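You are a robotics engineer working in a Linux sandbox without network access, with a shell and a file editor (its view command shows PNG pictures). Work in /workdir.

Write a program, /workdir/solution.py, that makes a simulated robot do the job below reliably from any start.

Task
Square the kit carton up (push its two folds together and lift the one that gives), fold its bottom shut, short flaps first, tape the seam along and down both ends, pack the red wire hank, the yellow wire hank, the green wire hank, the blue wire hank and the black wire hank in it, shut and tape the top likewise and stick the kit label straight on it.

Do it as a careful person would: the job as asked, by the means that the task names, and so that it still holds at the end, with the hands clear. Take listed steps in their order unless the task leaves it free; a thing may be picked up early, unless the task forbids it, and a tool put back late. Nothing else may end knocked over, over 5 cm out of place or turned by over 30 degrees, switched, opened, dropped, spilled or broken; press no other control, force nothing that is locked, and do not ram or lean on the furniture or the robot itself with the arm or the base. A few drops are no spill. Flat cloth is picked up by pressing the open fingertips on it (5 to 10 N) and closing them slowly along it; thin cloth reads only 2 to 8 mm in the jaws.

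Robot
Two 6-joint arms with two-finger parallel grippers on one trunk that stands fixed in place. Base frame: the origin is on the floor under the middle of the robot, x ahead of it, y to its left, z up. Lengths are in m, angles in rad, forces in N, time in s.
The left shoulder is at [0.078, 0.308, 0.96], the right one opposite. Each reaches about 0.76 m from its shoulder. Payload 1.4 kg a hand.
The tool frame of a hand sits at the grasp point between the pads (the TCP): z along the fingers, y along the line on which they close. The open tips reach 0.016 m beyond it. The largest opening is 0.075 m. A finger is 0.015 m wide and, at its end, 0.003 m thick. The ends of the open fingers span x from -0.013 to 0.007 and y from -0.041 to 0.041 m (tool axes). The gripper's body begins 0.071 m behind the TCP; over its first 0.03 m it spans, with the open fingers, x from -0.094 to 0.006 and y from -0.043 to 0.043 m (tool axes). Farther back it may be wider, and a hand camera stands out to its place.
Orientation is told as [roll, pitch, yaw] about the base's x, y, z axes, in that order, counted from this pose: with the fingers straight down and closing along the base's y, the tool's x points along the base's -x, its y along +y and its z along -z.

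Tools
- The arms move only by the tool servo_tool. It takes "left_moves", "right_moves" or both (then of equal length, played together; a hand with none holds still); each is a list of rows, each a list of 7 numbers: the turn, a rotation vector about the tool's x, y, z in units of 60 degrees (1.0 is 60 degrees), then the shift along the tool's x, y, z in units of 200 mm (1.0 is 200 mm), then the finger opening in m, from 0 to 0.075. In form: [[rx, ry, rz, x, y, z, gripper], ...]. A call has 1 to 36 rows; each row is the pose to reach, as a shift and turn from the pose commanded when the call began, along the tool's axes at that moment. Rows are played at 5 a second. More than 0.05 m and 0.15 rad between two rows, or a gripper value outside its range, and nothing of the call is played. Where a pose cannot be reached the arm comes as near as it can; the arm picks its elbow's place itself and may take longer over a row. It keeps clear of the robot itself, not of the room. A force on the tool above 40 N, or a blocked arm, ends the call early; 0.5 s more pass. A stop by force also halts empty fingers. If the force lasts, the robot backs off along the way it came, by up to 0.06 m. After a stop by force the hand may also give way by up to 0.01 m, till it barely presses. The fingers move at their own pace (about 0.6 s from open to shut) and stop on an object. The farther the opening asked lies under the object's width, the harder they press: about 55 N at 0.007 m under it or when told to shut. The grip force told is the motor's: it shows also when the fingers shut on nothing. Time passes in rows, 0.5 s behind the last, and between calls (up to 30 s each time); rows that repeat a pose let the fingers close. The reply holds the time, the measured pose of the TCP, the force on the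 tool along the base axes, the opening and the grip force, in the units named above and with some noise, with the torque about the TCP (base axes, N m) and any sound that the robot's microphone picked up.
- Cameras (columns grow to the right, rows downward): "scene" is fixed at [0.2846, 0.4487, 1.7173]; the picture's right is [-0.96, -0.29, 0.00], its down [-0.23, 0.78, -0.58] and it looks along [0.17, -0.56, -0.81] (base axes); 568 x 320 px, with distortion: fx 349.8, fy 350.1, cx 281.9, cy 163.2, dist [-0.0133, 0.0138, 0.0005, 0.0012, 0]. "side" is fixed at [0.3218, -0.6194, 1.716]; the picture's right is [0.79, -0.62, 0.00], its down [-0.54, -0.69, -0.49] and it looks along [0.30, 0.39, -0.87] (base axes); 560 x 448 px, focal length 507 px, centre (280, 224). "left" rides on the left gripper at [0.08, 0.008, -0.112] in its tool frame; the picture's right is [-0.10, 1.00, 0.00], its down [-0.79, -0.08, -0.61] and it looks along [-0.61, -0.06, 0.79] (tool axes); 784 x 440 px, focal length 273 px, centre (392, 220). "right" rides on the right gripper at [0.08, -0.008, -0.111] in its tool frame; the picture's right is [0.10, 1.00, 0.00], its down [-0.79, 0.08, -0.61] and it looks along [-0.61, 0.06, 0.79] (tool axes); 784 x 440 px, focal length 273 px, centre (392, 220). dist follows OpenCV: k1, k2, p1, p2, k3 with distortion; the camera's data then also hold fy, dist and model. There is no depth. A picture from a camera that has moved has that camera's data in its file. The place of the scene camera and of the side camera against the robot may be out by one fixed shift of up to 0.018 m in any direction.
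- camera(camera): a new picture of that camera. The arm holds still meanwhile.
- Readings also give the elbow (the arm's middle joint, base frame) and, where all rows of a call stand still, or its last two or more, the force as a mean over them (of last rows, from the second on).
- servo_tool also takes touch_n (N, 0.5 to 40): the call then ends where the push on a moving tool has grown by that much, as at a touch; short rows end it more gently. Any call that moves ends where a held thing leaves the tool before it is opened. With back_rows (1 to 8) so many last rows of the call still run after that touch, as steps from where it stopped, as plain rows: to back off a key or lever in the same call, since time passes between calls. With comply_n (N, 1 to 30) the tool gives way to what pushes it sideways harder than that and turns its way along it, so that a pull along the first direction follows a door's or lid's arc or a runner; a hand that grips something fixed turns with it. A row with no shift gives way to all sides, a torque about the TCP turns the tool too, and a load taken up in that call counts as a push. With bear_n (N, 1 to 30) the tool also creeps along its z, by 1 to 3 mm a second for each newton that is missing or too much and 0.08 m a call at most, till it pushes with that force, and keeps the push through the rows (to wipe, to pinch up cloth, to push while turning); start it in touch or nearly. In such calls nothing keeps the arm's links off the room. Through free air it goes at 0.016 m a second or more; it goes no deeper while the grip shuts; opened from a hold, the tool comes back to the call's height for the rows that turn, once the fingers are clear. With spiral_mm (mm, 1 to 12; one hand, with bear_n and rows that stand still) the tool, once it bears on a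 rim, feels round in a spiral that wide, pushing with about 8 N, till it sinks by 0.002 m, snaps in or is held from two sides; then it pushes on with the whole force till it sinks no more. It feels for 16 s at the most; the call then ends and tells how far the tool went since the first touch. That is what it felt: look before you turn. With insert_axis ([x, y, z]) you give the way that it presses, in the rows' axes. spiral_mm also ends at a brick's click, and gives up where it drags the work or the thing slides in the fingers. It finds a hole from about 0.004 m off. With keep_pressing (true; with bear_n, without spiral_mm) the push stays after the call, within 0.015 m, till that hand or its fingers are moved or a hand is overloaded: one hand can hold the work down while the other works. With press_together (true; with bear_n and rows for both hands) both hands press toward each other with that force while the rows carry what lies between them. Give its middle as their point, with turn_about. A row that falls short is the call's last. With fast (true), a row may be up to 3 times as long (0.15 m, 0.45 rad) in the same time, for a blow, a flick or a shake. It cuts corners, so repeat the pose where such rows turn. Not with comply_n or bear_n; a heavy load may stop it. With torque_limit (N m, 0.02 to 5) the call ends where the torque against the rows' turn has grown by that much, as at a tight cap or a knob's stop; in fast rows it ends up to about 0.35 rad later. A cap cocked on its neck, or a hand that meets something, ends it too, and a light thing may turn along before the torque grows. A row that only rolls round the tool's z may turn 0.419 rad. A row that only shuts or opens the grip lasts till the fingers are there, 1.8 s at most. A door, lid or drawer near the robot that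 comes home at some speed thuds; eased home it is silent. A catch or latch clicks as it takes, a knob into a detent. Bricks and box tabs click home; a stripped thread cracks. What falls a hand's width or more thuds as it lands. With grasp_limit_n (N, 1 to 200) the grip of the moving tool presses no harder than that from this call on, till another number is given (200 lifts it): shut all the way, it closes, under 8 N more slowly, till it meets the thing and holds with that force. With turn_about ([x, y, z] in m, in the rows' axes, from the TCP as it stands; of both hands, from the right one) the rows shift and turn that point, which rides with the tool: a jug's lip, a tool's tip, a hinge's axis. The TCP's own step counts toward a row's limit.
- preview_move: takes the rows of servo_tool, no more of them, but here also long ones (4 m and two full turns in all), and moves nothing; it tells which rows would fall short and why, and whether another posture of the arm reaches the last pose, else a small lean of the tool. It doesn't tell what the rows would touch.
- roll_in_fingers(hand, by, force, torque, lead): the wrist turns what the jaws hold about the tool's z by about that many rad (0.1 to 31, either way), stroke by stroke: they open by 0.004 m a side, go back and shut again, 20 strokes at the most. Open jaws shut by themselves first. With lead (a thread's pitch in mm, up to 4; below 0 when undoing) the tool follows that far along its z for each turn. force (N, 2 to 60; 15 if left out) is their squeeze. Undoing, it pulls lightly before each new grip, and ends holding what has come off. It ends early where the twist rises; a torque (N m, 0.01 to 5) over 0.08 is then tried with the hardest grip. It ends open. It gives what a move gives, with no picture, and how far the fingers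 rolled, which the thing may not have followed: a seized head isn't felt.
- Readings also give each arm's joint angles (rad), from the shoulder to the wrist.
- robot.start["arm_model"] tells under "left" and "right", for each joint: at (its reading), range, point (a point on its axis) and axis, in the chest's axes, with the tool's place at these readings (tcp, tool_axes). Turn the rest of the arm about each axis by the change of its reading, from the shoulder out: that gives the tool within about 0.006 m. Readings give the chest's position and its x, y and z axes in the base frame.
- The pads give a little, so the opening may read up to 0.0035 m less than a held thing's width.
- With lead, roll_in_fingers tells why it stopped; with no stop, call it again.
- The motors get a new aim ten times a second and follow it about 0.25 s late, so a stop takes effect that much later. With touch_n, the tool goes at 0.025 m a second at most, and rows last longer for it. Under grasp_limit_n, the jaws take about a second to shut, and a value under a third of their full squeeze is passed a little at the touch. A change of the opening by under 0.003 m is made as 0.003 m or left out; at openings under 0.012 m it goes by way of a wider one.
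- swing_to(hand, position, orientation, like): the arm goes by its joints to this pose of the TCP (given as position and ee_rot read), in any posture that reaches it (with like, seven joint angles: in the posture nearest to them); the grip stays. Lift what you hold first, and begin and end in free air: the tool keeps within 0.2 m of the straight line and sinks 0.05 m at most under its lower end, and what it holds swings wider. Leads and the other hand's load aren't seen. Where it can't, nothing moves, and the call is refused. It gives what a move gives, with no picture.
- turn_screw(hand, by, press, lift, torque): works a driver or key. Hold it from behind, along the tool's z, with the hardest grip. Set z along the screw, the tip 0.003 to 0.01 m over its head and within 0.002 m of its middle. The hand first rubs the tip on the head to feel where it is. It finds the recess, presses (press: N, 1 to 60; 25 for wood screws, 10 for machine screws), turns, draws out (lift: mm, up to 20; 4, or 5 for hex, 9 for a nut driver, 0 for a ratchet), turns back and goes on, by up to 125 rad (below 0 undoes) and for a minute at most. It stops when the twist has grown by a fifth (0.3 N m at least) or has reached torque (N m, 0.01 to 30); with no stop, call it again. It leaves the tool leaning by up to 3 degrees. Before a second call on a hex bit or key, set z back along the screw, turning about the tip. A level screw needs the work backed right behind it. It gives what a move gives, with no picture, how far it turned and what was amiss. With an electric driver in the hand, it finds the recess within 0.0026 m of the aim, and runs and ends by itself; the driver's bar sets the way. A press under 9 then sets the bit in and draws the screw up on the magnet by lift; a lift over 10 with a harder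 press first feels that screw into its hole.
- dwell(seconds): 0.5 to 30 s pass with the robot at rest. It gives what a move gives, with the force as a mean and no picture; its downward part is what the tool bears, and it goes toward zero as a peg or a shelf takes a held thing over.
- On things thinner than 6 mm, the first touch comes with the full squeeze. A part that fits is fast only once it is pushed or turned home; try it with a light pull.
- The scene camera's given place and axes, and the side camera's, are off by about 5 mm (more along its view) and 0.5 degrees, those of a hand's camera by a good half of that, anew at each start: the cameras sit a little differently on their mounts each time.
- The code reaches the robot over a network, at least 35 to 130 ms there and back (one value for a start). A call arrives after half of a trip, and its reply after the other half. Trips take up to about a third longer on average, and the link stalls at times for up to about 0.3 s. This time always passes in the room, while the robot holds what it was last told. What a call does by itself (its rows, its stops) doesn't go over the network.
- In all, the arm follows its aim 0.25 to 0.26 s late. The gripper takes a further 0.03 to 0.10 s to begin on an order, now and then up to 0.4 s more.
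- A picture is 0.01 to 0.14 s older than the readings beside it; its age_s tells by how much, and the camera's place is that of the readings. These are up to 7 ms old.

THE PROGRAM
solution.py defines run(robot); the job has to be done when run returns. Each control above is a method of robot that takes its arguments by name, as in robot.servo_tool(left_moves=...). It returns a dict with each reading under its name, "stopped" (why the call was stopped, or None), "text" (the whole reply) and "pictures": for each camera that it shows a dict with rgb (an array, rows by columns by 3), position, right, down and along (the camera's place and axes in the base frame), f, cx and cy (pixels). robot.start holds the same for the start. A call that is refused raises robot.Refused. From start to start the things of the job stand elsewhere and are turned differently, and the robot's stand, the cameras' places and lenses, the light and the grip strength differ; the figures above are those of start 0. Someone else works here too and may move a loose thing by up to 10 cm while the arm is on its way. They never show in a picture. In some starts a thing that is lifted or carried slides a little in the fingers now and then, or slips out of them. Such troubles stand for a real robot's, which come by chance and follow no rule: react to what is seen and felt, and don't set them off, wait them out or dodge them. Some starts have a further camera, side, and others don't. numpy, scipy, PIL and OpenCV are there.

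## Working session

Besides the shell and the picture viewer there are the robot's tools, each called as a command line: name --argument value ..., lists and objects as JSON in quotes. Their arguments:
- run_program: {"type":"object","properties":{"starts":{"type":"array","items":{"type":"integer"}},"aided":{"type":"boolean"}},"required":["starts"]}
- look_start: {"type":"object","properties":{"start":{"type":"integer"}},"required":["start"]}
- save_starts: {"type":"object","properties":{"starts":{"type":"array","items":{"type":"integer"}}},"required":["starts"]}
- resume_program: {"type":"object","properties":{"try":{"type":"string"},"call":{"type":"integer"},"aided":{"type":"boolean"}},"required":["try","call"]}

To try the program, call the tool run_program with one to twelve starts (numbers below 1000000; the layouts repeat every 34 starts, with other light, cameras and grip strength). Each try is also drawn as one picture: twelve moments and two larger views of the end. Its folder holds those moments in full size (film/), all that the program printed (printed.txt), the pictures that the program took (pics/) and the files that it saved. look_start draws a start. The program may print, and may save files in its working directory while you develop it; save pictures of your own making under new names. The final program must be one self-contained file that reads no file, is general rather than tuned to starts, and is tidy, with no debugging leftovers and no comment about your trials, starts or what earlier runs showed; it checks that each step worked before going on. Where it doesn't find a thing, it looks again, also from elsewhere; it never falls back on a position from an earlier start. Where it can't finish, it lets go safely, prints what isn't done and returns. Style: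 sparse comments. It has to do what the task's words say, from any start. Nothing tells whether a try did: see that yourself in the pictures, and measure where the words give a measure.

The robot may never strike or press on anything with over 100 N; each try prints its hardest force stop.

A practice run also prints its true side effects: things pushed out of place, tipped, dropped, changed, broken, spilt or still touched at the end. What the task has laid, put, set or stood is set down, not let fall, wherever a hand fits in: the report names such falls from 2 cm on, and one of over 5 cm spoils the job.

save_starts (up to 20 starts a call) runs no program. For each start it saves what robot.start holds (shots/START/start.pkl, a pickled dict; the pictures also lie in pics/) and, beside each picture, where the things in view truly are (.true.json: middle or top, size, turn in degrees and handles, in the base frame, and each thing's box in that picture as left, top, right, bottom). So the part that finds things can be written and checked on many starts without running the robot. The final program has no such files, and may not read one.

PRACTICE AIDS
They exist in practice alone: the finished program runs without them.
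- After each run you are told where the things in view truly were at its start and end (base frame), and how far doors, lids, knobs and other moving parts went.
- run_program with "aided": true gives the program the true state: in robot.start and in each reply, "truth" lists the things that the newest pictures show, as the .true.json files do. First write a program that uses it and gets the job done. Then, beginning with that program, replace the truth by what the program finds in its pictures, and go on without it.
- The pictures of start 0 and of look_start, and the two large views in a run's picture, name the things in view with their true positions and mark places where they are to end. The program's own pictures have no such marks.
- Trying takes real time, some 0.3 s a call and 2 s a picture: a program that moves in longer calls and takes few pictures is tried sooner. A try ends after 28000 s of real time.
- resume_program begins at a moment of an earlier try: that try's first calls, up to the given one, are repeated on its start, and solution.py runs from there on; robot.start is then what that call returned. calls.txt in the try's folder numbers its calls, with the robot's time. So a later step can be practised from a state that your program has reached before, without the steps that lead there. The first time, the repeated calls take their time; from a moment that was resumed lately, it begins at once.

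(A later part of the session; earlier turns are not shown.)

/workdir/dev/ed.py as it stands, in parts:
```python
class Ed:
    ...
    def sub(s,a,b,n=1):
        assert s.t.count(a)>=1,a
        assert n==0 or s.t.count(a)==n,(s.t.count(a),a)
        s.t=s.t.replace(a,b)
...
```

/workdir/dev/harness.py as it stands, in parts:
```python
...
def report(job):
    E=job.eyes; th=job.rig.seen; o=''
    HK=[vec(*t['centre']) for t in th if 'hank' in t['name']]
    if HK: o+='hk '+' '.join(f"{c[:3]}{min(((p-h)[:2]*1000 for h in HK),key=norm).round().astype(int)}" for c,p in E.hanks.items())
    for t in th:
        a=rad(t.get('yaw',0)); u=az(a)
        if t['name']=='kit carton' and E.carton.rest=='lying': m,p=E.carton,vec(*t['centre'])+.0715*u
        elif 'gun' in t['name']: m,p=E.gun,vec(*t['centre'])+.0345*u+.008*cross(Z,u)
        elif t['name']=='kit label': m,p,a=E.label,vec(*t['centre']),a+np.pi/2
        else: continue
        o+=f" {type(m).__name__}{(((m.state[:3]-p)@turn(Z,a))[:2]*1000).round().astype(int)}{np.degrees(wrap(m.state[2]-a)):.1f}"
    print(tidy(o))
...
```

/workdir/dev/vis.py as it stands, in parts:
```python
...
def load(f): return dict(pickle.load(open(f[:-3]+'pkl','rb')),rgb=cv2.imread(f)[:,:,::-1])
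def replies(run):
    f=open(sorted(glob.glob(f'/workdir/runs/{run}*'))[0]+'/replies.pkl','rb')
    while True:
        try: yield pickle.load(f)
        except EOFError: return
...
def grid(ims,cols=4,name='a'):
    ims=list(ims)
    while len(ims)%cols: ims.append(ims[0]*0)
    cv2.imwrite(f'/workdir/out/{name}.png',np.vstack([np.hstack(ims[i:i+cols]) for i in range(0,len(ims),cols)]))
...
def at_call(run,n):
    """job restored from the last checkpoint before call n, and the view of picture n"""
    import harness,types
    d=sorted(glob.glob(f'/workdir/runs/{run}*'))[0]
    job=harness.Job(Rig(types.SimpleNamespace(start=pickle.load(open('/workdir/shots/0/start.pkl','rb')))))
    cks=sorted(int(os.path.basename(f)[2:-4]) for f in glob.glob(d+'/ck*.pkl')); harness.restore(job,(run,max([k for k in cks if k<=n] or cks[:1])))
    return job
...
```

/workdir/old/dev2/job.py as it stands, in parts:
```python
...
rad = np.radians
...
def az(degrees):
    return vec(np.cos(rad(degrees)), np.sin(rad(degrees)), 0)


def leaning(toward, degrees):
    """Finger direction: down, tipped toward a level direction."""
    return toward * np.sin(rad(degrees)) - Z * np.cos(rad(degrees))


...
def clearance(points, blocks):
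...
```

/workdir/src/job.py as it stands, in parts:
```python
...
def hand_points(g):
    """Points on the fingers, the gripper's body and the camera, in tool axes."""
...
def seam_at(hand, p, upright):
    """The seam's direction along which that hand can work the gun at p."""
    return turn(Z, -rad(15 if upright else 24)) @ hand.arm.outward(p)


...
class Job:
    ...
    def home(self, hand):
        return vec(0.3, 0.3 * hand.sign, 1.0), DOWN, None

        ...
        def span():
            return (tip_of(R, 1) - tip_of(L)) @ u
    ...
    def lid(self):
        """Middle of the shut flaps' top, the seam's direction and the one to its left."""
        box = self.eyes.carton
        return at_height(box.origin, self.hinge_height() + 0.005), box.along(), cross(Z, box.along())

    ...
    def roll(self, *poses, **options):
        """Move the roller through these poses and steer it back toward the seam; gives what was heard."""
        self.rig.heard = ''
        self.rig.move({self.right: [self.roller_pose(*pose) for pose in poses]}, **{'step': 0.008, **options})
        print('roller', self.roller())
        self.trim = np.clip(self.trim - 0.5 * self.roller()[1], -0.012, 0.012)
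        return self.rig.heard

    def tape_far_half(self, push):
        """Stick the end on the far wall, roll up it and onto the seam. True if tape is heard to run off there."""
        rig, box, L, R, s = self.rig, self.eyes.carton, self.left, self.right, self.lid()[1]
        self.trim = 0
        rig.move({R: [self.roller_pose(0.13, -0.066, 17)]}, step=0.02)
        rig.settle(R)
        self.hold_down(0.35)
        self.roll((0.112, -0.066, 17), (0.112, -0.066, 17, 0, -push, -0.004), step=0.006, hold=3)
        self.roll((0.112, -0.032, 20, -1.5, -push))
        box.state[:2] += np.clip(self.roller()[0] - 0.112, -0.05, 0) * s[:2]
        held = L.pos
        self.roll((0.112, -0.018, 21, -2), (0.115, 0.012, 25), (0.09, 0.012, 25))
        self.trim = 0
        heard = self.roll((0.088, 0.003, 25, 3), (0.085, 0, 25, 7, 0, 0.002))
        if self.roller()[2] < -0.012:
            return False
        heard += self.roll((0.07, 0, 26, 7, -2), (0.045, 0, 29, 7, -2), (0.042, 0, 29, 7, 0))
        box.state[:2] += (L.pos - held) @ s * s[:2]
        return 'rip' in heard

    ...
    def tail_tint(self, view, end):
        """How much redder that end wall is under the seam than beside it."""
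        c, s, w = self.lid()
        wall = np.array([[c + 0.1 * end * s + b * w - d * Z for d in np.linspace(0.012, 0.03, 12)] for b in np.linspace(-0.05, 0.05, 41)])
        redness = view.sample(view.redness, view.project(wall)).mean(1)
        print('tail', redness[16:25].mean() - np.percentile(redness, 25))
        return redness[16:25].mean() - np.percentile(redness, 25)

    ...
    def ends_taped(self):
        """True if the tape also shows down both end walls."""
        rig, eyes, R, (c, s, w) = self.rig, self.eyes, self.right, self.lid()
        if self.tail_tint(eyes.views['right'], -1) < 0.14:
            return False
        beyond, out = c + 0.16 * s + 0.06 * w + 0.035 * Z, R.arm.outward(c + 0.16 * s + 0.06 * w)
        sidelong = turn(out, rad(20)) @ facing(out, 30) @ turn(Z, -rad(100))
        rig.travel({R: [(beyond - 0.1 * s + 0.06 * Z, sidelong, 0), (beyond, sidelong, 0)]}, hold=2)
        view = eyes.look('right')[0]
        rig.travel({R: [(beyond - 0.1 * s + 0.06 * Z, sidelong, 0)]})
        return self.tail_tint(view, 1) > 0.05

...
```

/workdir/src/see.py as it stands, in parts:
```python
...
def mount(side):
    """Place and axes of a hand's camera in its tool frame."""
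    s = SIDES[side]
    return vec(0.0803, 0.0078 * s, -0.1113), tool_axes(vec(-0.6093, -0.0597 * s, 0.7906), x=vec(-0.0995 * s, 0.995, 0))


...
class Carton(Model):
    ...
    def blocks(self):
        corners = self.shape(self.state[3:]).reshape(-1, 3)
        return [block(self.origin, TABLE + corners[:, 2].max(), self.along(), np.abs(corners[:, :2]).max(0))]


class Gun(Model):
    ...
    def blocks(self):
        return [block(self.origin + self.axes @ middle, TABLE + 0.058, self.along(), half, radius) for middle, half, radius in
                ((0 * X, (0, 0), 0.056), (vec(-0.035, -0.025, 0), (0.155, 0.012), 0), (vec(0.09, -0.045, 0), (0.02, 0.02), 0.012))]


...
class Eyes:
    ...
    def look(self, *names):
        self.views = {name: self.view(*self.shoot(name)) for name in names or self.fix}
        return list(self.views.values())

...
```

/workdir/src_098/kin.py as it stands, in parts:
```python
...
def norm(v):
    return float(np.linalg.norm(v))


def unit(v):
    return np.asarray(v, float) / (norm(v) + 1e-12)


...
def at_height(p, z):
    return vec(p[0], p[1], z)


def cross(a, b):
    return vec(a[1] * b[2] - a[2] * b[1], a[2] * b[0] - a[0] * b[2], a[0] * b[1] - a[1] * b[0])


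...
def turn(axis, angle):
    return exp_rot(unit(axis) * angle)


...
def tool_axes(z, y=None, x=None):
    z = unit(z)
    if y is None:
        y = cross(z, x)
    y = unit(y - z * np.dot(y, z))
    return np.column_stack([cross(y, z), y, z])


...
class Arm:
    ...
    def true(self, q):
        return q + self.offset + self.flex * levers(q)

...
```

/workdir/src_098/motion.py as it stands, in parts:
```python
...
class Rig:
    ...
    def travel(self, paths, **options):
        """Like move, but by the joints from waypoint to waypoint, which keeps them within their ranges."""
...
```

```bash
cd /workdir/dev; cat t66.py; echo ----; cat t67.py; echo ----; cat show.sh; sed -n '/^class View/,/^class /p' ../src/see.py | head -120
```

```text
from vis import *
# far wall pictures of each run's checks
ims=[]
for d in sorted(sum((glob.glob(f'/workdir/runs/{r}*') for r in sys.argv[1:]),[])):
    L=open(d+'/log.txt').read().split('\n')
    for i,l in enumerate(L):
        if l.startswith('tail') and 'tape_shows' in L[i-1] and 'cam right' in L[i-2]:
            n=int(L[i-2].split()[0][1:]); im=cv2.imread(d+f'/c{n:03d}_right.jpg')[:330,430:]; im=cv2.resize((np.clip(im/np.percentile(im,90),0,1.1)**.7*230).astype('u1'),None,fx=.65,fy=.65)
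            cv2.putText(im,d.split('/')[-1][1:].replace('_start','.')+f' {float(l.split()[1]):.2f}',(4,14),0,.5,(255,0,0),1); ims.append(im)
grid(ims,min(6,len(ims)))
----
from vis import *
import harness,re
for d in sorted(sum((glob.glob(f'/workdir/runs/{r}*') for r in sys.argv[1:]),[])):
    L=open(d+'/log.txt').read().split('\n'); run=d.split('/')[-1]
    for i,l in enumerate(L):
        if l.startswith('tail') and 'tape_shows' in L[i-1] and 'cam right' in L[i-2]:
            n=int(L[i-2].split()[0][1:]); J=at_call(run,9999); V=view_of(J,run,n)
            k=[x for x in L[:i] if x.startswith('Carton')][-1]; st=[float(x) for x in re.findall(r'-?\d+\.\d*',k)][:3]
            J.eyes.carton=Carton('upright' if 'upright' in k else 'inverted',st,rad(st[2])); c,s,w=J.lid()
            wall=np.array([[c+.1*s+b*w-e*Z for e in np.linspace(.014,.034,12)] for b in np.linspace(-.06,.06,13)])
            lg=np.log(blur(V.rgb,.8)+4); uv=V.project(wall)
            print(run,n,V.inside(uv).mean(),(V.at-c)@np.array([s,w,Z]).T)
            for a in (V.redness,lg[...,2]-lg[...,1],lg[...,1]): print('  ',(V.sample(a,uv).mean(1)*100).round().astype(int))
            wall=np.array([[c+.1*s+b*w-e*Z for b in np.linspace(-.012,.012,5)] for e in np.arange(0,.09,.005)]); print('  down',(V.sample(V.redness,V.project(wall)).mean(1)*100).round().astype(int))
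----
#!/bin/bash
# show.sh RUN from to [width]: log lines between two call numbers
awk -v a=$2 -v b=$3 '/^#[0-9]+ /{n=substr($1,2)+0} n>=a && n<=b' /workdir/runs/$1/log.txt | grep -v "cam [a-z]*$\|CHECKP" | sed 's/ o0.0 / /g; s/{.stops so far.*//; s/STOP stopped in row/STOP/; s/\([^0-9]\)0\.\([0-9]\)/\1.\2/g; s/\. / /g; s/\.\]/]/g; s/the force on the tool passed its limit/force/; s/the arm was blocked[^|]*/blocked /; s/ t[0-9.]* / /; s/ o.02[12][0-9]*//; s/{.heard.: .\([^}]*\).}/<\1>/; s/{.\(left\|right\) hand out of reach[^(]*/REACH/' | cut -c1-${4:-170}
class View:
    """One picture: where its camera stood, and its pixels sorted by colour against the bare table's."""

    def __init__(self, name, picture, tint=None, lag=0):
        self.name = name
        self.told = vec(*picture['position']), np.array([picture[k] for k in ('right', 'down', 'along')], float).T
        self.at, self.axes = self.told
        if name in SIDES:
            place, axes = mount(name)
            R = self.axes @ axes.T
            self.q = Arm(name).ik(self.at - R @ place, R)[0] - lag
        self.f = vec(picture['f'], picture.get('fy', picture['f']))
        self.centre = vec(picture['cx'], picture['cy']) - 0.5
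        self.dist = vec(*picture.get('dist', np.zeros(5)))
        self.size = vec(*picture['rgb'].shape[1::-1])
        rgb = blur(picture['rgb'], 0.8)
        logs = np.log(rgb + 4)
        pixels = np.dstack([logs[..., 0] - logs[..., 1], logs[..., 2] - logs[..., 1], rgb[..., 1]])
        self.tint = self.table_tint(pixels) if tint is None else tint
        r, b, v = pixels[..., 0] - self.tint[0], pixels[..., 1] - self.tint[1], pixels[..., 2] / self.tint[2]
        self.bright, self.redness = v, r
        self.close = self.at[2] < TABLE + 0.25
        self.masks = m = {
            'red': (r > 0.45) & (b > -0.75 * r), 'yellow': (b < -0.55) & (r < -0.46 * b),
            'green': (r < -0.35) & (b < 0.1), 'blue': (b > 0.35) & (r < -0.15),
            'black': (v < (0.15 if self.close else 0.36)) & (np.hypot(r, b - 0.1) < 0.3),
            'tape': (b < -0.6) & (r > -0.3 * b) & (r < -b),
            'bare': (np.hypot(r, b) < 0.09) & (v > 0.4),
            'white': (np.hypot(r, b - 0.14) < 0.08) & (v > 0.7) | (rgb[..., 2] > 235) & (v > 1.15),
            'slate': (np.hypot(r + 0.14, b - 0.3) < 0.12) & (v > 0.2) & (v < 0.7)}
        m['card'] = (r > 0.1) & (r < 0.42) & (b < -0.1) & (b > -0.65) & (v > 0.1) | m['tape']

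    def table_tint(self, pixels):
        uv = self.project(GRID[48:112, 60:230].reshape(-1, 3) + TABLE * Z)
        found = self.sample(pixels, uv[self.inside(uv)])
        found = found[found[:, 2] > 0.7 * np.percentile(found[:, 2], 90)]
        tint = found[np.argmax([(np.abs(found - c)[:, :2].max(1) < 0.03).sum() for c in found[::40]]) * 40]
        for _ in range(3):
            tint = np.median(found[np.abs(found - tint)[:, :2].max(1) < 0.06], 0)
        return tint

    def place(self, fix):
        """fix: the camera's shift and turn on its mount, then its arm's errors."""
        if self.name in SIDES:
            p, R = Arm(self.name, fix[6:]).tcp(self.q)
            place, axes = mount(self.name)
            self.at, self.axes = p + R @ (place + fix[:3]), R @ exp_rot(fix[3:6]) @ axes
        else:
            self.at, self.axes = self.told[0] + fix[:3], exp_rot(fix[3:6]) @ self.told[1]
        return self

    def depth(self, points):
        return (points - self.at) @ self.axes[:, 2]

    def project(self, points):
        d = (points - self.at) @ self.axes
        xy = d[..., :2] / np.maximum(d[..., 2:], 0.005)
        if self.dist.any():
            k1, k2, p1, p2, k3 = self.dist
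            x, y = xy[..., :1], xy[..., 1:]
            r = np.minimum(x * x + y * y, 2)
            xy = xy * (1 + k1 * r + k2 * r * r + k3 * r ** 3 + 2 * p1 * y + 2 * p2 * x) + r * (p2, p1)
        return xy * self.f + self.centre

    def on_level(self, uv, z):
        xy = (uv - self.centre) / self.f
        if self.dist.any():
            xy = cv2.undistortPoints(xy.reshape(1, 1, 2), np.eye(3), self.dist).ravel()
        ray = self.axes @ np.r_[xy, 1]
        return self.at + ray * (z - self.at[2]) / min(ray[2], -1e-3)

    def inside(self, uv, margin=1):
        return ((uv >= margin) & (uv <= self.size - 1 - margin)).all(-1)

    def sample(self, image, uv):
        i = np.clip(np.round(uv), 0, self.size - 1).astype(int)
        return image[i[..., 1], i[..., 0]]

    def shows(self, mask, points):
        uv = self.project(points)
        return self.sample(self.masks[mask], uv) & self.inside(uv)

    def plain(self):
        """The cells of the table that look bare and even."""
        cells = GRID + TABLE * Z
        shade = self.sample(self.bright, self.project(cells))
        return morph(self.shows('bare', cells), cv2.MORPH_ERODE, 3) & (cv2.erode(shade, disc(3)) > 0.86 * cv2.dilate(shade, disc(3)))

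    def hanks(self, colour, z=HANK_Z):
        """Pixel and place of each coil of that colour that lies free and in full view."""
        labels, stats, middles = cv2.connectedComponentsWithStats(morph(self.masks[colour], cv2.MORPH_CLOSE, 1).astype('u1'))[1:]
        found = []
        for i in np.flatnonzero(stats[1:, 4] > 30) + 1:
            p = self.on_level(middles[i], z)
            ray = p - self.at
            if not (0.1 < p[0] < 0.9 and -0.8 < p[1] < 0.6 and -ray[2] > 0.4 * norm(ray)
                    and 0.025 < stats[i, 2:4].max() * self.depth(p) / self.f[0] < 0.16):
                continue
            uv = self.project(p + PATCH)
            body = morph(self.sample(labels, uv) == i, cv2.MORPH_OPEN, 1)
            body = morph(morph(body, cv2.MORPH_CLOSE, 4), cv2.MORPH_OPEN, 3).astype('u1')
            if body.sum() < 400:
                continue
            body = cv2.fillConvexPoly(body, cv2.convexHull(cv2.findNonZero(body)), 1) > 0
            if not 1100 < body.sum() < 5000:
                continue
            ring = uv[morph(body, cv2.MORPH_DILATE, 9) & ~morph(body, cv2.MORPH_DILATE, 4)]
            lit = (self.sample(self.bright, ring) > (0.12 if self.close else 0.28)) & self.inside(ring)
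            if lit.mean() > 0.8 if self.close else lit.mean() > 0.93 and self.sample(self.masks['bare'], ring).mean() > 0.5:
                p = p + PATCH[body].mean(0)
                found.append((self.project(p), p))
        return found

    def wire_end(self, colour, p):
        """The loose end that sticks out of the coil at p, if it shows, as a block."""
        spots, reach = p + 0.005 * Z + PATCH, np.linalg.norm(PATCH, axis=-1)
        own, shade = self.shows(colour, spots), self.sample(self.bright, self.project(spots))
        coil, card = (morph(morph(mask, cv2.MORPH_OPEN, 3), cv2.MORPH_DILATE, 3)
                      for mask in (morph(own, cv2.MORPH_CLOSE, 3) & (reach < 0.04), self.shows('card', spots)))
        lines = (own | (shade < 0.85 * cv2.morphologyEx(shade, cv2.MORPH_CLOSE, disc(3)))) & ~coil & ~card
```

```bash
cd /workdir/dev; sed -i "s/'tape_shows' in/'ends_taped' in/" t66.py t67.py; python t66.py 099_start{68,70,73,85,87,69}
```

```text
(no output)
```

View /workdir/out/a.png

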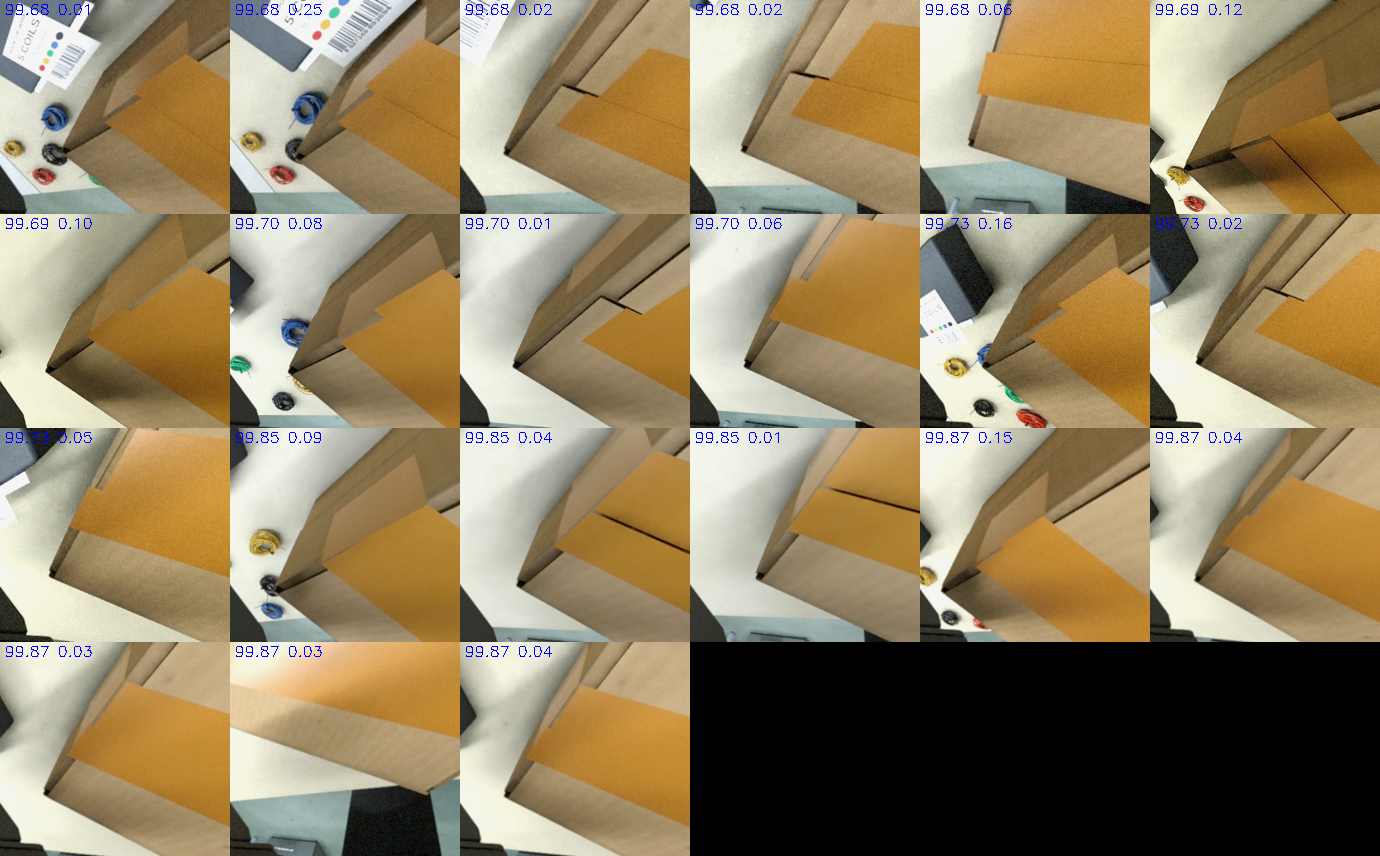

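```bash
cd /workdir/dev; python t67.py 099_start{68,85,87,73} | grep -v down | awk 'NR%4==1 || NR%4==2 || NR%4==3' | paste - - - | sed 's/  */ /g; s/099_start//' | cut -c1-220; sed -n 1,60p ../src/kin.py | grep -n "Q_LOW\|Q_HIGH\|mount" ; cat vis.py | head -60
```

```text
68 283 0.8461538461538461 [ 0.143 -0.054 0.101]	 [25 25 28 37 38 30 24 26 26 26 11 0 -1]	 [-54 -54 -55 -64 -68 -53 -39 -49 -50 -51 -26 -10 -11]
68 366 0.8012820512820513 [ 0.127 -0.052 0.079]	 [ 24 24 25 16 16 18 25 24 13 -20 -3 -3 0]	 [-44 -44 -51 -18 -19 -29 -50 -48 -16 10 -10 -5 -10]
68 626 0.7628205128205128 [ 0.12 -0.054 0.099]	 [17 19 20 17 18 19 21 21 22 20 21 21 24]	 [-36 -33 -40 -37 -37 -39 -40 -40 -41 -42 -47 -43 -44]
68 703 0.6923076923076923 [ 0.109 -0.05 0.102]	 [18 18 18 20 19 19 20 20 18 17 17 17 18]	 [-35 -32 -35 -37 -36 -33 -36 -39 -33 -36 -38 -37 -38]
68 796 0.6153846153846154 [ 0.095 -0.04 0.1 ]	 [41 39 38 34 32 35 40 42 43 44 29 18 18]	 [ -92 -79 -75 -59 -48 -59 -79 -99 -110 -114 -66 -36 -39]
73 270 0.7692307692307693 [ 0.148 -0.053 0.113]	 [35 34 29 28 36 38 42 47 40 29 26 26 2]	 [-74 -72 -61 -62 -77 -82 -82 -98 -79 -61 -59 -59 -8]
73 539 0.6923076923076923 [ 0.12 -0.048 0.102]	 [16 18 21 21 27 23 24 24 22 23 25 20 24]	 [-43 -41 -47 -50 -58 -54 -55 -50 -48 -48 -49 -46 -55]
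73 613 0.6346153846153846 [ 0.108 -0.044 0.101]	 [21 18 17 20 20 21 20 32 46 48 36 24 24]	 [ -37 -39 -39 -39 -37 -43 -48 -73 -112 -119 -91 -53 -48]
85 255 0.7692307692307693 [ 0.152 -0.047 0.096]	 [23 23 24 23 33 34 33 33 33 25 25 24 22]	 [-60 -60 -58 -55 -64 -59 -58 -57 -59 -57 -58 -55 -54]
85 503 0.6987179487179487 [ 0.13 -0.044 0.097]	 [18 18 18 19 23 26 26 26 26 27 23 23 22]	 [-27 -27 -27 -51 -36 -41 -42 -42 -43 -53 -51 -51 -49]
85 577 0.6153846153846154 [ 0.118 -0.038 0.1 ]	 [37 37 37 34 33 19 19 23 25 29 22 20 20]	 [-79 -79 -79 -65 -55 -29 -32 -38 -45 -51 -44 -45 -45]
87 238 0.9230769230769231 [ 0.147 -0.062 0.103]	 [27 23 24 25 23 38 36 35 28 30 37 26 25]	 [-59 -47 -50 -49 -50 -76 -73 -71 -53 -56 -62 -57 -56]
87 498 0.7692307692307693 [ 0.122 -0.058 0.109]	 [17 23 21 25 25 26 25 34 36 35 27 25 26]	 [-35 -42 -57 -60 -58 -61 -58 -72 -77 -75 -57 -53 -52]
87 574 0.7692307692307693 [ 0.115 -0.057 0.107]	 [18 17 17 24 23 22 22 32 45 47 36 22 22]	 [ -37 -35 -33 -54 -49 -44 -42 -65 -101 -104 -73 -48 -47]
87 652 0.5128205128205128 [ 0.005 -0.049 0.172]	 [19 20 20 21 22 22 22 20 19 18 17 16 16]	 [-18 -19 -20 -22 -23 -24 -25 -21 -19 -19 -31 -32 -32]
87 742 0.7692307692307693 [ 0.114 -0.058 0.106]	 [18 17 19 21 22 23 23 30 47 49 40 24 23]	 [ -35 -34 -35 -46 -47 -46 -42 -65 -113 -114 -86 -46 -46]
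import sys; sys.path.insert(0,'/workdir/src')
from see import *
import pickle,glob,os,json
np.set_printoptions(precision=3,suppress=True,linewidth=200)
def load(f): return dict(pickle.load(open(f[:-3]+'pkl','rb')),rgb=cv2.imread(f)[:,:,::-1])
def replies(run):
    f=open(sorted(glob.glob(f'/workdir/runs/{run}*'))[0]+'/replies.pkl','rb')
    while True:
        try: yield pickle.load(f)
        except EOFError: return
def overlay(V,rgb,models,size=390,pad=1.35,wire=True):
    P=np.vstack([p for m in models for p in m.parts(m.state)]); uv=V.project(P); lo,hi=np.clip(uv.min(0),0,V.size),np.clip(uv.max(0),0,V.size); c=(lo+hi)/2; k=size/max((hi-lo).max()*pad,40)
    M=np.array([[k,0,size/2-k*c[0]],[0,k,size/2-k*c[1]]]); im=cv2.warpAffine(cv2.convertScaleAbs(rgb[:,:,::-1],alpha=190/V.tint[2]),M,(size,size),flags=cv2.INTER_CUBIC)
    px=lambda q:np.clip((q-c)*k*16+size*8,-1e6,1e6).round().astype('i4')
    for m in models:
        if wire:
            for p in m.parts(m.state): cv2.polylines(im,[cv2.convexHull(px(V.project(p)))],True,(255,80,0),1,16,4)
        for e in m.outline(V,3)[1]: cv2.circle(im,tuple(map(int,px(e))),20,(0,255,0),-1,16,4)
    cv2.putText(im,getattr(V,'tag',V.name),(3,14),0,.5,(0,255,255),1); return im
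def grid(ims,cols=4,name='a'):
    ims=list(ims)
    while len(ims)%cols: ims.append(ims[0]*0)
    cv2.imwrite(f'/workdir/out/{name}.png',np.vstack([np.hstack(ims[i:i+cols]) for i in range(0,len(ims),cols)]))
def survey_views(run):
    """eyes and views of a run's survey, from its first checkpoint"""
    import harness,types
    d=sorted(glob.glob(f'/workdir/runs/{run}*'))[0]; s=int(d.split('start')[-1])
    st=pickle.load(open(f'/workdir/shots/{s%34}/start.pkl','rb')); job=harness.Job(Rig(types.SimpleNamespace(start=st)))
    n=min(int(os.path.basename(f)[2:-4]) for f in glob.glob(d+'/ck*.pkl')); harness.restore(job,(run,n))
    rs={r[0]:r for r in replies(run)}; shots=[(k,p,0) for k,p in st['pictures'].items()] if s<34 else []
    for f in sorted(glob.glob(d+'/c[0-9]*.jpg')):
        k=int(os.path.basename(f)[1:4]); c=f.split('_')[-1][:-4]
        if k<=n: shots.append((c,load(f),BACKLASH*np.sign(rs[k][4][c]['slack']) if c in SIDES else 0))
    return job,shots,[job.eyes.view(*sh) for sh in shots]
def top(a): 
    a=np.asarray(a,'f4'); a=a if a.ndim==3 else np.dstack([a]*3)
    return cv2.resize(np.clip(a[::-1,::-1]*255,0,255).astype('u1'),None,fx=1.5,fy=1.5,interpolation=0)
def at_call(run,n):
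    """job restored from the last checkpoint before call n, and the view of picture n"""
    import harness,types
    d=sorted(glob.glob(f'/workdir/runs/{run}*'))[0]
    job=harness.Job(Rig(types.SimpleNamespace(start=pickle.load(open('/workdir/shots/0/start.pkl','rb')))))
    cks=sorted(int(os.path.basename(f)[2:-4]) for f in glob.glob(d+'/ck*.pkl')); harness.restore(job,(run,max([k for k in cks if k<=n] or cks[:1])))
    return job
def view_of(job,run,n):
    d=sorted(glob.glob(f'/workdir/runs/{run}*'))[0]; f=glob.glob(d+f'/c{n:03d}_*.jpg')[0]; c=f.split('_')[-1][:-4]; p=load(f)
    r=[r for r in replies(run) if r[0]==n][0]; V=job.eyes.view(c,p,BACKLASH*np.sign(r[4][c]['slack']) if c in SIDES else 0); V.rgb=p['rgb']; V.truth=r[3].get('truth'); V.tag=f'{n} {c}'; return V
def maskpic(V):
    im=np.zeros((*V.bright.shape,3),'u1')
    for k,c in dict(bare=(200,200,200),card=(60,120,190),white=(255,255,255),slate=(120,80,60),black=(70,0,70),red=(0,0,255),yellow=(0,220,220),green=(0,200,0),blue=(255,80,0)).items(): im[V.masks[k]]=c
    return im
```

```bash
cd /workdir/dev; sed -n 1,40p ../src/kin.py; grep -n "def mount" -A12 ../src/*.py; sed -n '/    def eased/,/^$/p' ../src/kin.py; sed -n '/    def fixtures/,/    def see_/p' ../src/see.py | head -30; ls -d ../runs/09[3-9]* | sed 's/.*start//' | awk '{print $1%34}' | sort -n | uniq | tr '\n' ' '
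```

```text
import cv2
import numpy as np
from scipy.spatial.transform import Rotation

X, Y, Z = np.eye(3)
LEVEL = X + Y
DOWN = np.diag([-1.0, 1.0, -1.0])
TABLE = 0.74
rad = np.radians


class Failed(Exception):
    pass


def vec(*a):
    return np.array(a, float)


def norm(v):
    return float(np.linalg.norm(v))


def unit(v):
    return np.asarray(v, float) / (norm(v) + 1e-12)


def wrap(a, period=2 * np.pi):
    return (a + period / 2) % period - period / 2


def az(angle):
    return vec(np.cos(angle), np.sin(angle), 0)


def heading(v):
    return float(np.arctan2(v[1], v[0]))


def at_height(p, z):
../src/see.py:40:def mount(side):
../src/see.py-41-    """Place and axes of a hand's camera in its tool frame."""
../src/see.py-42-    s = SIDES[side]
../src/see.py-43-    return vec(0.0803, 0.0078 * s, -0.1113), tool_axes(vec(-0.6093, -0.0597 * s, 0.7906), x=vec(-0.0995 * s, 0.995, 0))
../src/see.py-44-
../src/see.py-45-
../src/see.py-46-class View:
../src/see.py-47-    """One picture: where its camera stood, and its pixels sorted by colour against the bare table's."""
../src/see.py-48-
../src/see.py-49-    def __init__(self, name, picture, tint=None, lag=0):
../src/see.py-50-        self.name = name
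../src/see.py-51-        self.told = vec(*picture['position']), np.array([picture[k] for k in ('right', 'down', 'along')], float).T
../src/see.py-52-        self.at, self.axes = self.told
    def eased(self, p, R, most=0.45, spare=0.03):
        """R, pitched outward just as far as the arm needs to reach p."""
        across = cross(Z, self.outward(p))
        best, best_margin = R, self.ik(p, R)[1]
        for angle in np.arange(0.02, most, 0.02):
            if best_margin >= spare:
                break
            pitched = turn(across, -angle) @ R
            margin = self.ik(p, pitched)[1]
            if margin > best_margin + 0.005:
                best, best_margin = pitched, margin
        return best

    def fixtures(self):
        return self.gun.blocks() + self.label.blocks() + TRUNK + self.board

    def hank_blocks(self, but=None):
        return [block(p, TABLE + 0.026, radius=0.026) for colour, p in self.hanks.items() if colour != but]

    def blocks(self, but):
        return self.hank_blocks(but) + self.carton.blocks() + self.fixtures()

    def map_table(self, views):
        """Its front and left edges, and the line behind the carton up to which it is free."""
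        free = sum(view.plain().astype(int) for view in views) >= 4
        xs, ys = GRID[:, 0, 0], GRID[0, :, 1]
        self.front = np.percentile(xs[free[:, (ys > -0.4) & (ys < 0.2)].argmax(0)], 25) - 0.018
        self.side = np.percentile(ys[::-1][free[(xs > self.front + 0.03) & (xs < 0.6), ::-1].argmax(1)], 75) + 0.018
        self.board = []
        cells = GRID + TABLE * Z
        known = (clearance(cells, self.hank_blocks() + self.fixtures()) < 0.05) | (clearance(cells, self.carton.blocks()) < 0.02)
        taken = morph(~free & ~known, cv2.MORPH_OPEN, 2) & (GRID[..., 0] > self.front + 0.25)
        taken[-1] = True
        feet = np.c_[xs[taken.argmax(0)], ys + 0.17][np.abs(ys + 0.17) < 0.15]
        back, angle = max((np.percentile(feet @ (1, np.tan(a)), 10), a) for a in rad(np.arange(-20, 21, 4)))
        self.board = [block(vec(back + 0.012, -0.17, 0) + 0.15 * az(angle), TABLE + 0.1, az(angle), (0.15, 0.25))]

    def borne_out(self, model, views, most=None):
        misfit = model.misfit(views)
        print(type(model).__name__, getattr(model, 'rest', ''), model.state[:2].round(3), np.degrees(model.state[2:]).round(), model.support, np.round(misfit, 2))
        return model.support > model.least and max(misfit) < (most or model.most)

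    def see_carton(self, guess, turns=(0,), most=None):
0 1 2 3 4 5 6 7 8 9 10 11 12 13 14 15 16 17 18 19 21 22 25 32 
```

```bash
cd /workdir/dev; sed -n '/    def ik/,/    def eased/p' ../src/kin.py; sed -n '/^def tool_axes/,/^def [a-z]*(/p; /^def leaning/,/^$/p' ../src/kin.py; cat > t77.py <<'E'
from vis import *
from job import *
import harness,itertools
W={}
for d in sorted(glob.glob('/workdir/runs/0[6-9]*')):
    s=int(d.split('start')[-1])%34 if 'start' in d and d.split('start')[-1].isdigit() else None
    ck=sorted(int(os.path.basename(f)[2:-4]) for f in glob.glob(d+'/ck*.pkl'))
    if s is None or not ck or ck[0]>30: continue
    try:
        J=at_call(os.path.basename(d),ck[0])
        if J.spot is not None: W[s]=J
    except Exception as e: pass
print(sorted(W))
for s,J in sorted(W.items()): print(s,J.spot[:2],end=' ')
pickle.dump({s:(J.spot,J.eyes.board,J.eyes.label.blocks()) for s,J in W.items()},open('/workdir/out/spots.pkl','wb'))
E
python t77.py
```

```text
    def ik(self, p, R):
        """Joint angles and their least distance from a limit (below 0: out of reach)."""
        w = p - R @ WRIST_TO_TCP - self.base
        yaw = heading(w)
        M = exp_rot(-Z * yaw) @ R
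        pitch = np.arctan2(M[0, 2], M[2, 2]) % (2 * np.pi)
        r = np.hypot(w[0], w[1]) - 0.02 - WRIST * np.sin(pitch)
        h = w[2] - WRIST * np.cos(pitch)
        d = np.hypot(r, h)
        bend = np.arccos(min(max((d * d - UPPER ** 2 - FORE ** 2) / (2 * UPPER * FORE), -1), 1))
        q1 = np.arctan2(r, h) - np.arctan2(FORE * np.sin(bend), UPPER + FORE * np.cos(bend))
        q2 = bend + FORE_BEND
        q = vec(yaw, q1, q2, wrap(pitch - q1 - q2), -np.arcsin(min(max(M[1, 2], -1), 1)),
                np.arctan2(M[1, 0], M[1, 1])) - self.offset
        q -= self.flex * levers(q)
        return q, min((q - Q_LOW).min(), (Q_HIGH - q).min(), 8 * (UPPER + FORE - d))

    def outward(self, p):
        return unit((p - self.base) * LEVEL)

    def eased(self, p, R, most=0.45, spare=0.03):
def tool_axes(z, y=None, x=None):
    z = unit(z)
    if y is None:
        y = cross(z, x)
    y = unit(y - z * np.dot(y, z))
    return np.column_stack([cross(y, z), y, z])


def leaning(toward, degrees):
def leaning(toward, degrees):
    """Finger direction: down, tipped toward a level direction."""
    return toward * np.sin(rad(degrees)) - Z * np.cos(rad(degrees))

[0, 1, 2, 3, 4, 5, 6, 7, 8, 9, 10, 11, 12, 13, 14, 15, 16, 17, 18, 19, 20, 21, 22, 24, 25, 26, 30, 32]
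0 [ 0.46 -0.17] 1 [ 0.48 -0.13] 2 [ 0.46 -0.13] 3 [ 0.47 -0.15] 4 [ 0.47 -0.14] 5 [ 0.46 -0.14] 6 [ 0.45 -0.14] 7 [ 0.47 -0.13] 8 [ 0.49 -0.15] 9 [ 0.47 -0.13] 10 [ 0.48 -0.22] 11 [ 0.47 -0.13] 12 [ 0.47 -0.13] 13 [ 0.46 -0.13] 14 [ 0.48 -0.15] 15 [ 0.46 -0.11] 16 [ 0.47 -0.13] 17 [ 0.47 -0.13] 18 [ 0.44 -0.08] 19 [ 0.48 -0.13] 20 [ 0.47 -0.13] 21 [ 0.44 -0.07] 22 [ 0.46 -0.13] 24 [ 0.48 -0.14] 25 [ 0.47 -0.13] 26 [ 0.42 -0.1 ] 30 [ 0.47 -0.14] 32 [ 0.5  -0.22] 
```

```bash
cd /workdir/dev; cat > t78.py <<'E'
from vis import *
from job import *
from scipy.optimize import differential_evolution
W=pickle.load(open('/workdir/out/spots.pkl','rb'))
class H: pass
arms={s:Arm(s) for s in SIDES}; Rh=H(); Rh.arm=arms['right']
side=sys.argv[1]; g=float(sys.argv[2]); place,axes=mount(side); HP=hand_points(g)
def pose(x):
    a,b,h,az_,pit,rol=x
    return vec(a,b,h),tool_axes(leaning(az(rad(az_)),pit),x=X)@turn(Z,rad(rol))
wall=np.array([(.1,b,-d) for b in (-.05,0,.05) for d in (.01,.04)])
cases=[]
for s in (0,8,10,18,21,26,32,3):
  for up in (0,1):
    sp=W[s][0]; S=seam_at(Rh,sp,up); F=np.column_stack([S,cross(Z,S),Z]); cases.append((at_height(sp,TABLE+.095+.067*(1-up)),F,W[s][1]))
def terms(x):
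    p,R=pose(x); cam=p+R@place; A=R@axes
    d=(wall-cam)@A; uv=d[:,:2]/np.maximum(d[:,2:],.01)*273
    out=max(np.abs(uv[:,0]).max()-330,np.abs(uv[:,1]).max()-180,0)
    ang=np.degrees(np.arcsin(unit(cam-vec(.1,0,-.02))[0]))
    P=p+HP@R.T; low=P[:,2].min()
    u=(wall-cam); L=np.linalg.norm(u,axis=1); u/=L[:,None]; Q=(P[:-8]-cam); t=np.clip(Q@u.T,0,L); occ=np.linalg.norm(Q[:,None]-t[...,None]*u,axis=-1).min()
    m=[arms[side].ik(c+F@p,F@R)[1] for c,F,b in cases]
    fr=min(clearance(c+P@F.T,b).min() for c,F,b in cases)
    return ang,out,low,occ,min(m),fr,norm(cam-vec(.1,0,-.02))
def cost(x):
    ang,out,low,occ,m,fr,dist=terms(x)
    return -ang+out/3+3000*max(.025-low,0)+2000*max(.02-occ,0)+300*max(.12-m,0)+1000*max(.02-fr,0)+200*max(dist-.22,0)
r=differential_evolution(cost,[(0,.2),(-.15,.2),(.02,.2),(-170,170),(0,100),(-150,150)],maxiter=90,popsize=12,seed=int(sys.argv[3]),tol=1e-3,polish=False)
p,R=pose(r.x); print(side,g,r.x,'cam',p+R@place,np.array(terms(r.x)))
E
nproc; for a in "left 0 0" "left 0.075 0" "right 0 0" "left 0 1"; do python t78.py $a & done; wait
```

```text
2
left 0.0 [  0.088   0.072   0.066 -80.916  88.239  -6.761] cam [0.15  0.195 0.068] [13.151  0.     0.025  0.042  0.12   0.027  0.22 ]
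left 0.0 [  0.089   0.073   0.067 -80.197  88.293  -9.017] cam [0.15  0.196 0.066] [13.087  0.     0.026  0.042  0.121  0.024  0.22 ]
left 0.075 [  0.088   0.064   0.095 -79.149  91.26  -11.206] cam [0.146 0.188 0.084] [12.088  0.     0.025  0.039  0.121  0.041  0.22 ]
right 0.0 [ 0.2   -0.01   0.081 76.7   82.82  27.202] cam [ 0.248 -0.138  0.068] [42.034  0.     0.025  0.02   0.147  0.02   0.22 ]
```

```bash
cd /workdir/dev; python - <<'E'
import json,glob
for s in range(0,34,3):
    for f in glob.glob(f'/workdir/shots/{s}/pics/*.true.json'):
        T=json.load(open(f)); T=T if isinstance(T,list) else T.get('things',T)
        t=[t for t in T if 'leaflet' in t['name']]
        if t: print(s,{k:v for k,v in t[0].items() if k in('centre','size','yaw','tilt')}); break
E
sed -e '/^r=diff/,$d' t78.py > t79.py; cat >> t79.py <<'E'
cases=[]
for s in W:
  for up in (0,1):
   for dx in (0,-.03):
    sp=W[s][0]; S=seam_at(Rh,sp,up); F=np.column_stack([S,cross(Z,S),Z]); cases.append((at_height(sp,TABLE+.095+.067*(1-up))+dx*S,F,W[s][1]))
for x in itertools.product((.16,.18),(0,),(.07,),(65,75),(70,80),(15,30)):
    p,R=pose(x); print(x,p+R@place,np.array(terms(x)))
E
sed -i 's/^from scipy.*/import itertools/' t79.py; python t79.py right 0
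```

```text
(0.16, 0, 0.07, 65, 70, 15) [ 0.189 -0.129  0.108] [26.086  0.     0.054  0.011 -0.087  0.056  0.202]
(0.16, 0, 0.07, 65, 70, 30) [ 0.183 -0.134  0.088] [25.775  0.     0.049  0.022  0.183  0.044  0.191]
(0.16, 0, 0.07, 65, 80, 15) [ 0.186 -0.134  0.083] [26.967  0.     0.04   0.015  0.264  0.041  0.19 ]
(0.16, 0, 0.07, 65, 80, 30) [ 0.18  -0.136  0.062] [26.874 41.291  0.021  0.027  0.385  0.016  0.178]
(0.16, 0, 0.07, 75, 70, 15) [ 0.21  -0.124  0.102] [32.305  0.     0.054  0.014 -0.392  0.051  0.206]
(0.16, 0, 0.07, 75, 70, 30) [ 0.204 -0.13   0.083] [32.179  0.     0.044  0.025 -0.115  0.039  0.196]
(0.16, 0, 0.07, 75, 80, 15) [ 0.209 -0.128  0.08 ] [33.742  0.     0.04   0.017 -0.073  0.038  0.195]
(0.16, 0, 0.07, 75, 80, 30) [ 0.203 -0.13   0.06 ] [33.892 13.513  0.018  0.03   0.196  0.013  0.184]
(0.18, 0, 0.07, 65, 70, 15) [ 0.209 -0.129  0.108] [30.956  0.     0.054  0.006 -0.084  0.049  0.212]
(0.18, 0, 0.07, 65, 70, 30) [ 0.203 -0.134  0.088] [30.919  0.     0.049  0.018  0.185  0.044  0.201]
(0.18, 0, 0.07, 65, 80, 15) [ 0.206 -0.134  0.083] [32.091  0.     0.04   0.008  0.266  0.036  0.2  ]
(0.18, 0, 0.07, 65, 80, 30) [ 0.2   -0.136  0.062] [32.322 48.878  0.021  0.021  0.388  0.016  0.188]
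(0.18, 0, 0.07, 75, 70, 15) [ 0.23  -0.124  0.102] [36.765  0.     0.054  0.01  -0.385  0.049  0.217]
(0.18, 0, 0.07, 75, 70, 30) [ 0.224 -0.13   0.083] [36.871  0.     0.044  0.022 -0.109  0.039  0.207]
(0.18, 0, 0.07, 75, 80, 15) [ 0.229 -0.128  0.08 ] [38.345  0.     0.04   0.013 -0.063  0.035  0.207]
(0.18, 0, 0.07, 75, 80, 30) [ 0.223 -0.13   0.06 ] [38.752 12.167  0.018  0.024  0.206  0.013  0.196]
```

```bash
cd /workdir/dev; python - <<'E'
from ed import Ed
with Ed('job.py') as e:
    e.span("        beyond, out = c + 0.16 * s","        return self.tail_tint(view, 1)",'''        sidelong = tool_axes(leaning(turn(Z, rad(67)) @ s, 74), x=s) @ turn(Z, rad(28))
        above = c + 0.07 * s - 0.04 * w + 0.13 * Z, sidelong, 0
        rig.travel({L: [self.home(L)], R: [above, (c + 0.18 * s + 0.075 * Z, sidelong, 0)]}, hold=2)
        view = eyes.look('right')[0]
        rig.travel({R: [above, self.home(R)]})
''')
    e.sub("rig, eyes, R, (c, s, w) = self.rig, self.eyes, self.right, self.lid()\n        if self.tail_tint","rig, eyes, (L, R), (c, s, w) = self.rig, self.eyes, self.hands, self.lid()\n        if self.tail_tint")
    e.sub("np.linspace(0.012, 0.03, 12)","np.linspace(0.015, 0.033, 12)")
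    e.sub("self.roll((0.112, -0.032, 20, -1.5, -push))","self.roll((0.112, -0.03, 20, -1.5, -push))")
    e.sub("(0.115, 0.012, 25), (0.09, 0.012, 25))","(0.115, 0.012, 25), (0.096, 0.012, 25))")
    e.sub("self.roll((0.088, 0.003, 25, 3), (0.085, 0, 25, 7, 0, 0.002))","self.roll((0.094, 0.003, 25, 3), (0.09, 0, 25, 7, 0, 0.002))")
E
python - <<'E'
from vis import *
last=None
for r in replies('099_start69'):
    T=r[3].get('truth') or []
    l=[t for t in T if t['name']=='kit label']; f=[t for t in T if 'feeder' in t['name']]
    cur=(str(l[0]['centre']) if l else None, str(f[0]['centre']) if f else None)
    if r[1]=='camera' and cur!=last and (l or f): print(r[0],r[2],cur); last=cur
E
```

```text
2 {'camera': 'left'} ('[0.561, 0.173, 0.815]', None)
3 {'camera': 'right'} ('[0.561, 0.173, 0.815]', '[0.599, 0.173, 0.777]')
20 {'camera': 'left'} ('[0.561, 0.173, 0.815]', None)
242 {'camera': 'left'} ('[0.561, 0.173, 0.815]', '[0.599, 0.173, 0.777]')
248 {'camera': 'left'} ('[0.561, 0.173, 0.815]', None)
262 {'camera': 'left'} ('[0.561, 0.173, 0.815]', '[0.599, 0.173, 0.777]')
269 {'camera': 'left'} ('[0.473, -0.02, 1.035]', None)
279 {'camera': 'left'} ('[0.435, -0.038, 0.867]', None)
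282 {'camera': 'left'} ('[0.435, -0.038, 0.867]', '[0.599, 0.173, 0.777]')
288 {'camera': 'left'} ('[0.435, -0.038, 0.867]', None)
302 {'camera': 'left'} ('[0.435, -0.038, 0.867]', '[0.599, 0.173, 0.777]')
315 {'camera': 'left'} ('[0.435, -0.038, 0.867]', None)
324 {'camera': 'left'} ('[0.436, -0.038, 0.867]', None)
328 {'camera': 'left'} ('[0.436, -0.038, 0.867]', '[0.599, 0.173, 0.777]')
335 {'camera': 'left'} ('[0.436, -0.038, 0.867]', None)
362 {'camera': 'left'} ('[0.436, -0.035, 0.867]', None)
363 {'camera': 'right'} ('[0.436, -0.035, 0.867]', '[0.599, 0.173, 0.777]')
364 {'camera': 'scene'} ('[0.436, -0.035, 0.867]', None)
378 {'camera': 'left'} ('[0.451, -0.066, 0.867]', None)
398 {'camera': 'left'} ('[0.484, -0.12, 0.788]', None)
401 {'camera': 'side'} ('[0.484, -0.12, 0.788]', '[0.599, 0.173, 0.777]')
404 {'camera': 'left'} ('[0.484, -0.119, 0.788]', '[0.599, 0.173, 0.777]')
405 {'camera': 'right'} (None, '[0.599, 0.173, 0.777]')
414 {'camera': 'right'} ('[0.484, -0.119, 0.787]', '[0.599, 0.173, 0.777]')
444 {'camera': 'left'} ('[0.488, -0.099, 0.783]', '[0.599, 0.173, 0.777]')
445 {'camera': 'right'} (None, '[0.599, 0.173, 0.777]')
```

```bash
cd /workdir/dev; ./show.sh 099_start69 258 271 200; sed -n '/^class Label/,/^class /p' ../src/see.py; sed -n '/^def block/,/^class /p' ../src/see.py | head -30; python - <<'E'
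from vis import *
a=[cv2.imread(f) for f in sorted(glob.glob('/workdir/runs/099_start69/c26[2-9]_left.jpg'))[:2]]
grid([cv2.resize(x,None,fx=.8,fy=.8) for x in a],2)
E
```

```text
in box red [8, 0, 0, 0, 0]
#259 fly:111  L[.457 .171 .958] F[14 -4 4] o.075 e[0 1 -2][0 0 0]
#260 take_hank:235  L[.454 .17 .826] F[1 0 2] o.075 e[-4 0 -5][0 1 0]
#261 take_hank:236  L[.458 .17 .828] F[0 0 -4] o.075 e[0 0 -3][0 0 0]
hank moved [-.001  .002  .002]
end [(array([.424, .194]), .76, array([-.847,  .531]), array([.012, 0   ]), -.008)] .039
#263 take_hank:246  L[.454 .171 .789] F[1 -1 2] o.075 e[-2 -1 -2][0 0 -1]
#264 take_hank:247  L[.456 .172 .789] F[10 -5 -2] o.075 e[-1 0 -2][0 0 0]
#265 take_hank:248  L[.455 .172 .759] F[2 -2 4] o.075 e[-2 0 -2][0 0 0]
#266 take_hank:249  L[.456 .177 .758] F[2 0 4] o.0451 e[-1 5 -3][1 0 2]
#267 take_hank:251  L[.461 .174 .804] F[-1 1 -4] o.0451 e[5 2 3][0 -1 1]
#268 fly:111  L[.404 -.105 .996] F[-10 11 -5] o.0451 e[-2 -2 -4][0 0 0]
class Label(Model):
    colour, height, least, most = 'white', LABEL_Z, 10, 0.45

    def shape(self, _):
        return [brick((self.height - TABLE) * Z, (0.045, 0.028, 0.0002))]

    def masks(self, view):
        own = morph(view.masks['white'], cv2.MORPH_CLOSE, 2)
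        return own, ~own & (view.bright > 0.15)

    def blocks(self):
        return [block(self.origin + 0.038 * self.axes[:, 0], LABEL_Z, self.along(), (0.06, 0.06)),
                block(self.origin, LABEL_Z, self.along(), (0.045, 0.028))]


def votes(views, mask, z):
    """For each cell of the level z: how many views show that colour there."""
    return sum(view.shows(mask, GRID + z * Z).astype('f4') for view in views)


def peak(values):
    return GRID[np.unravel_index(np.argmax(values), values.shape)]


def near(p, radius):
    return np.linalg.norm((GRID - p)[..., :2], axis=-1) < radius


def agreed(points, radius):
    """Indices of the largest group of points that lie together."""
    gaps = np.array([[norm(a - b) for a in points] for b in points])
    return np.flatnonzero(gaps[np.argmax(np.exp(-(gaps / radius) ** 2).sum(1))] < 1.5 * radius)


class Eyes:
def block(centre, top, along=X, half=(0, 0), radius=0.0):
    """What stands on the table, roughly: a box with rounded corners."""
    return vec(*centre[:2]), top, along[:2], vec(*half), radius


def clearance(points, blocks):
    """Each point's distance from the nearest block (below 0: within)."""
    def distance(d):
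        return np.linalg.norm(np.maximum(d, 0), axis=-1) + np.minimum(d.max(-1), 0)
    least = np.ones(points.shape[:-1])
    for centre, top, along, half, radius in blocks:
        side = distance(np.abs((points[..., :2] - centre) @ np.array([along, (-along[1], along[0])]).T) - half) - radius
        least = np.minimum(least, distance(np.stack([side, points[..., 2] - top], -1)))
    return least


TRUNK = [block(vec(-0.135, 0), 0.86, X, (0.3, 1))] + [block(vec(0.06, 0.3 * side), 1.02, radius=0.056) for side in (1, -1)]


class Model:
```

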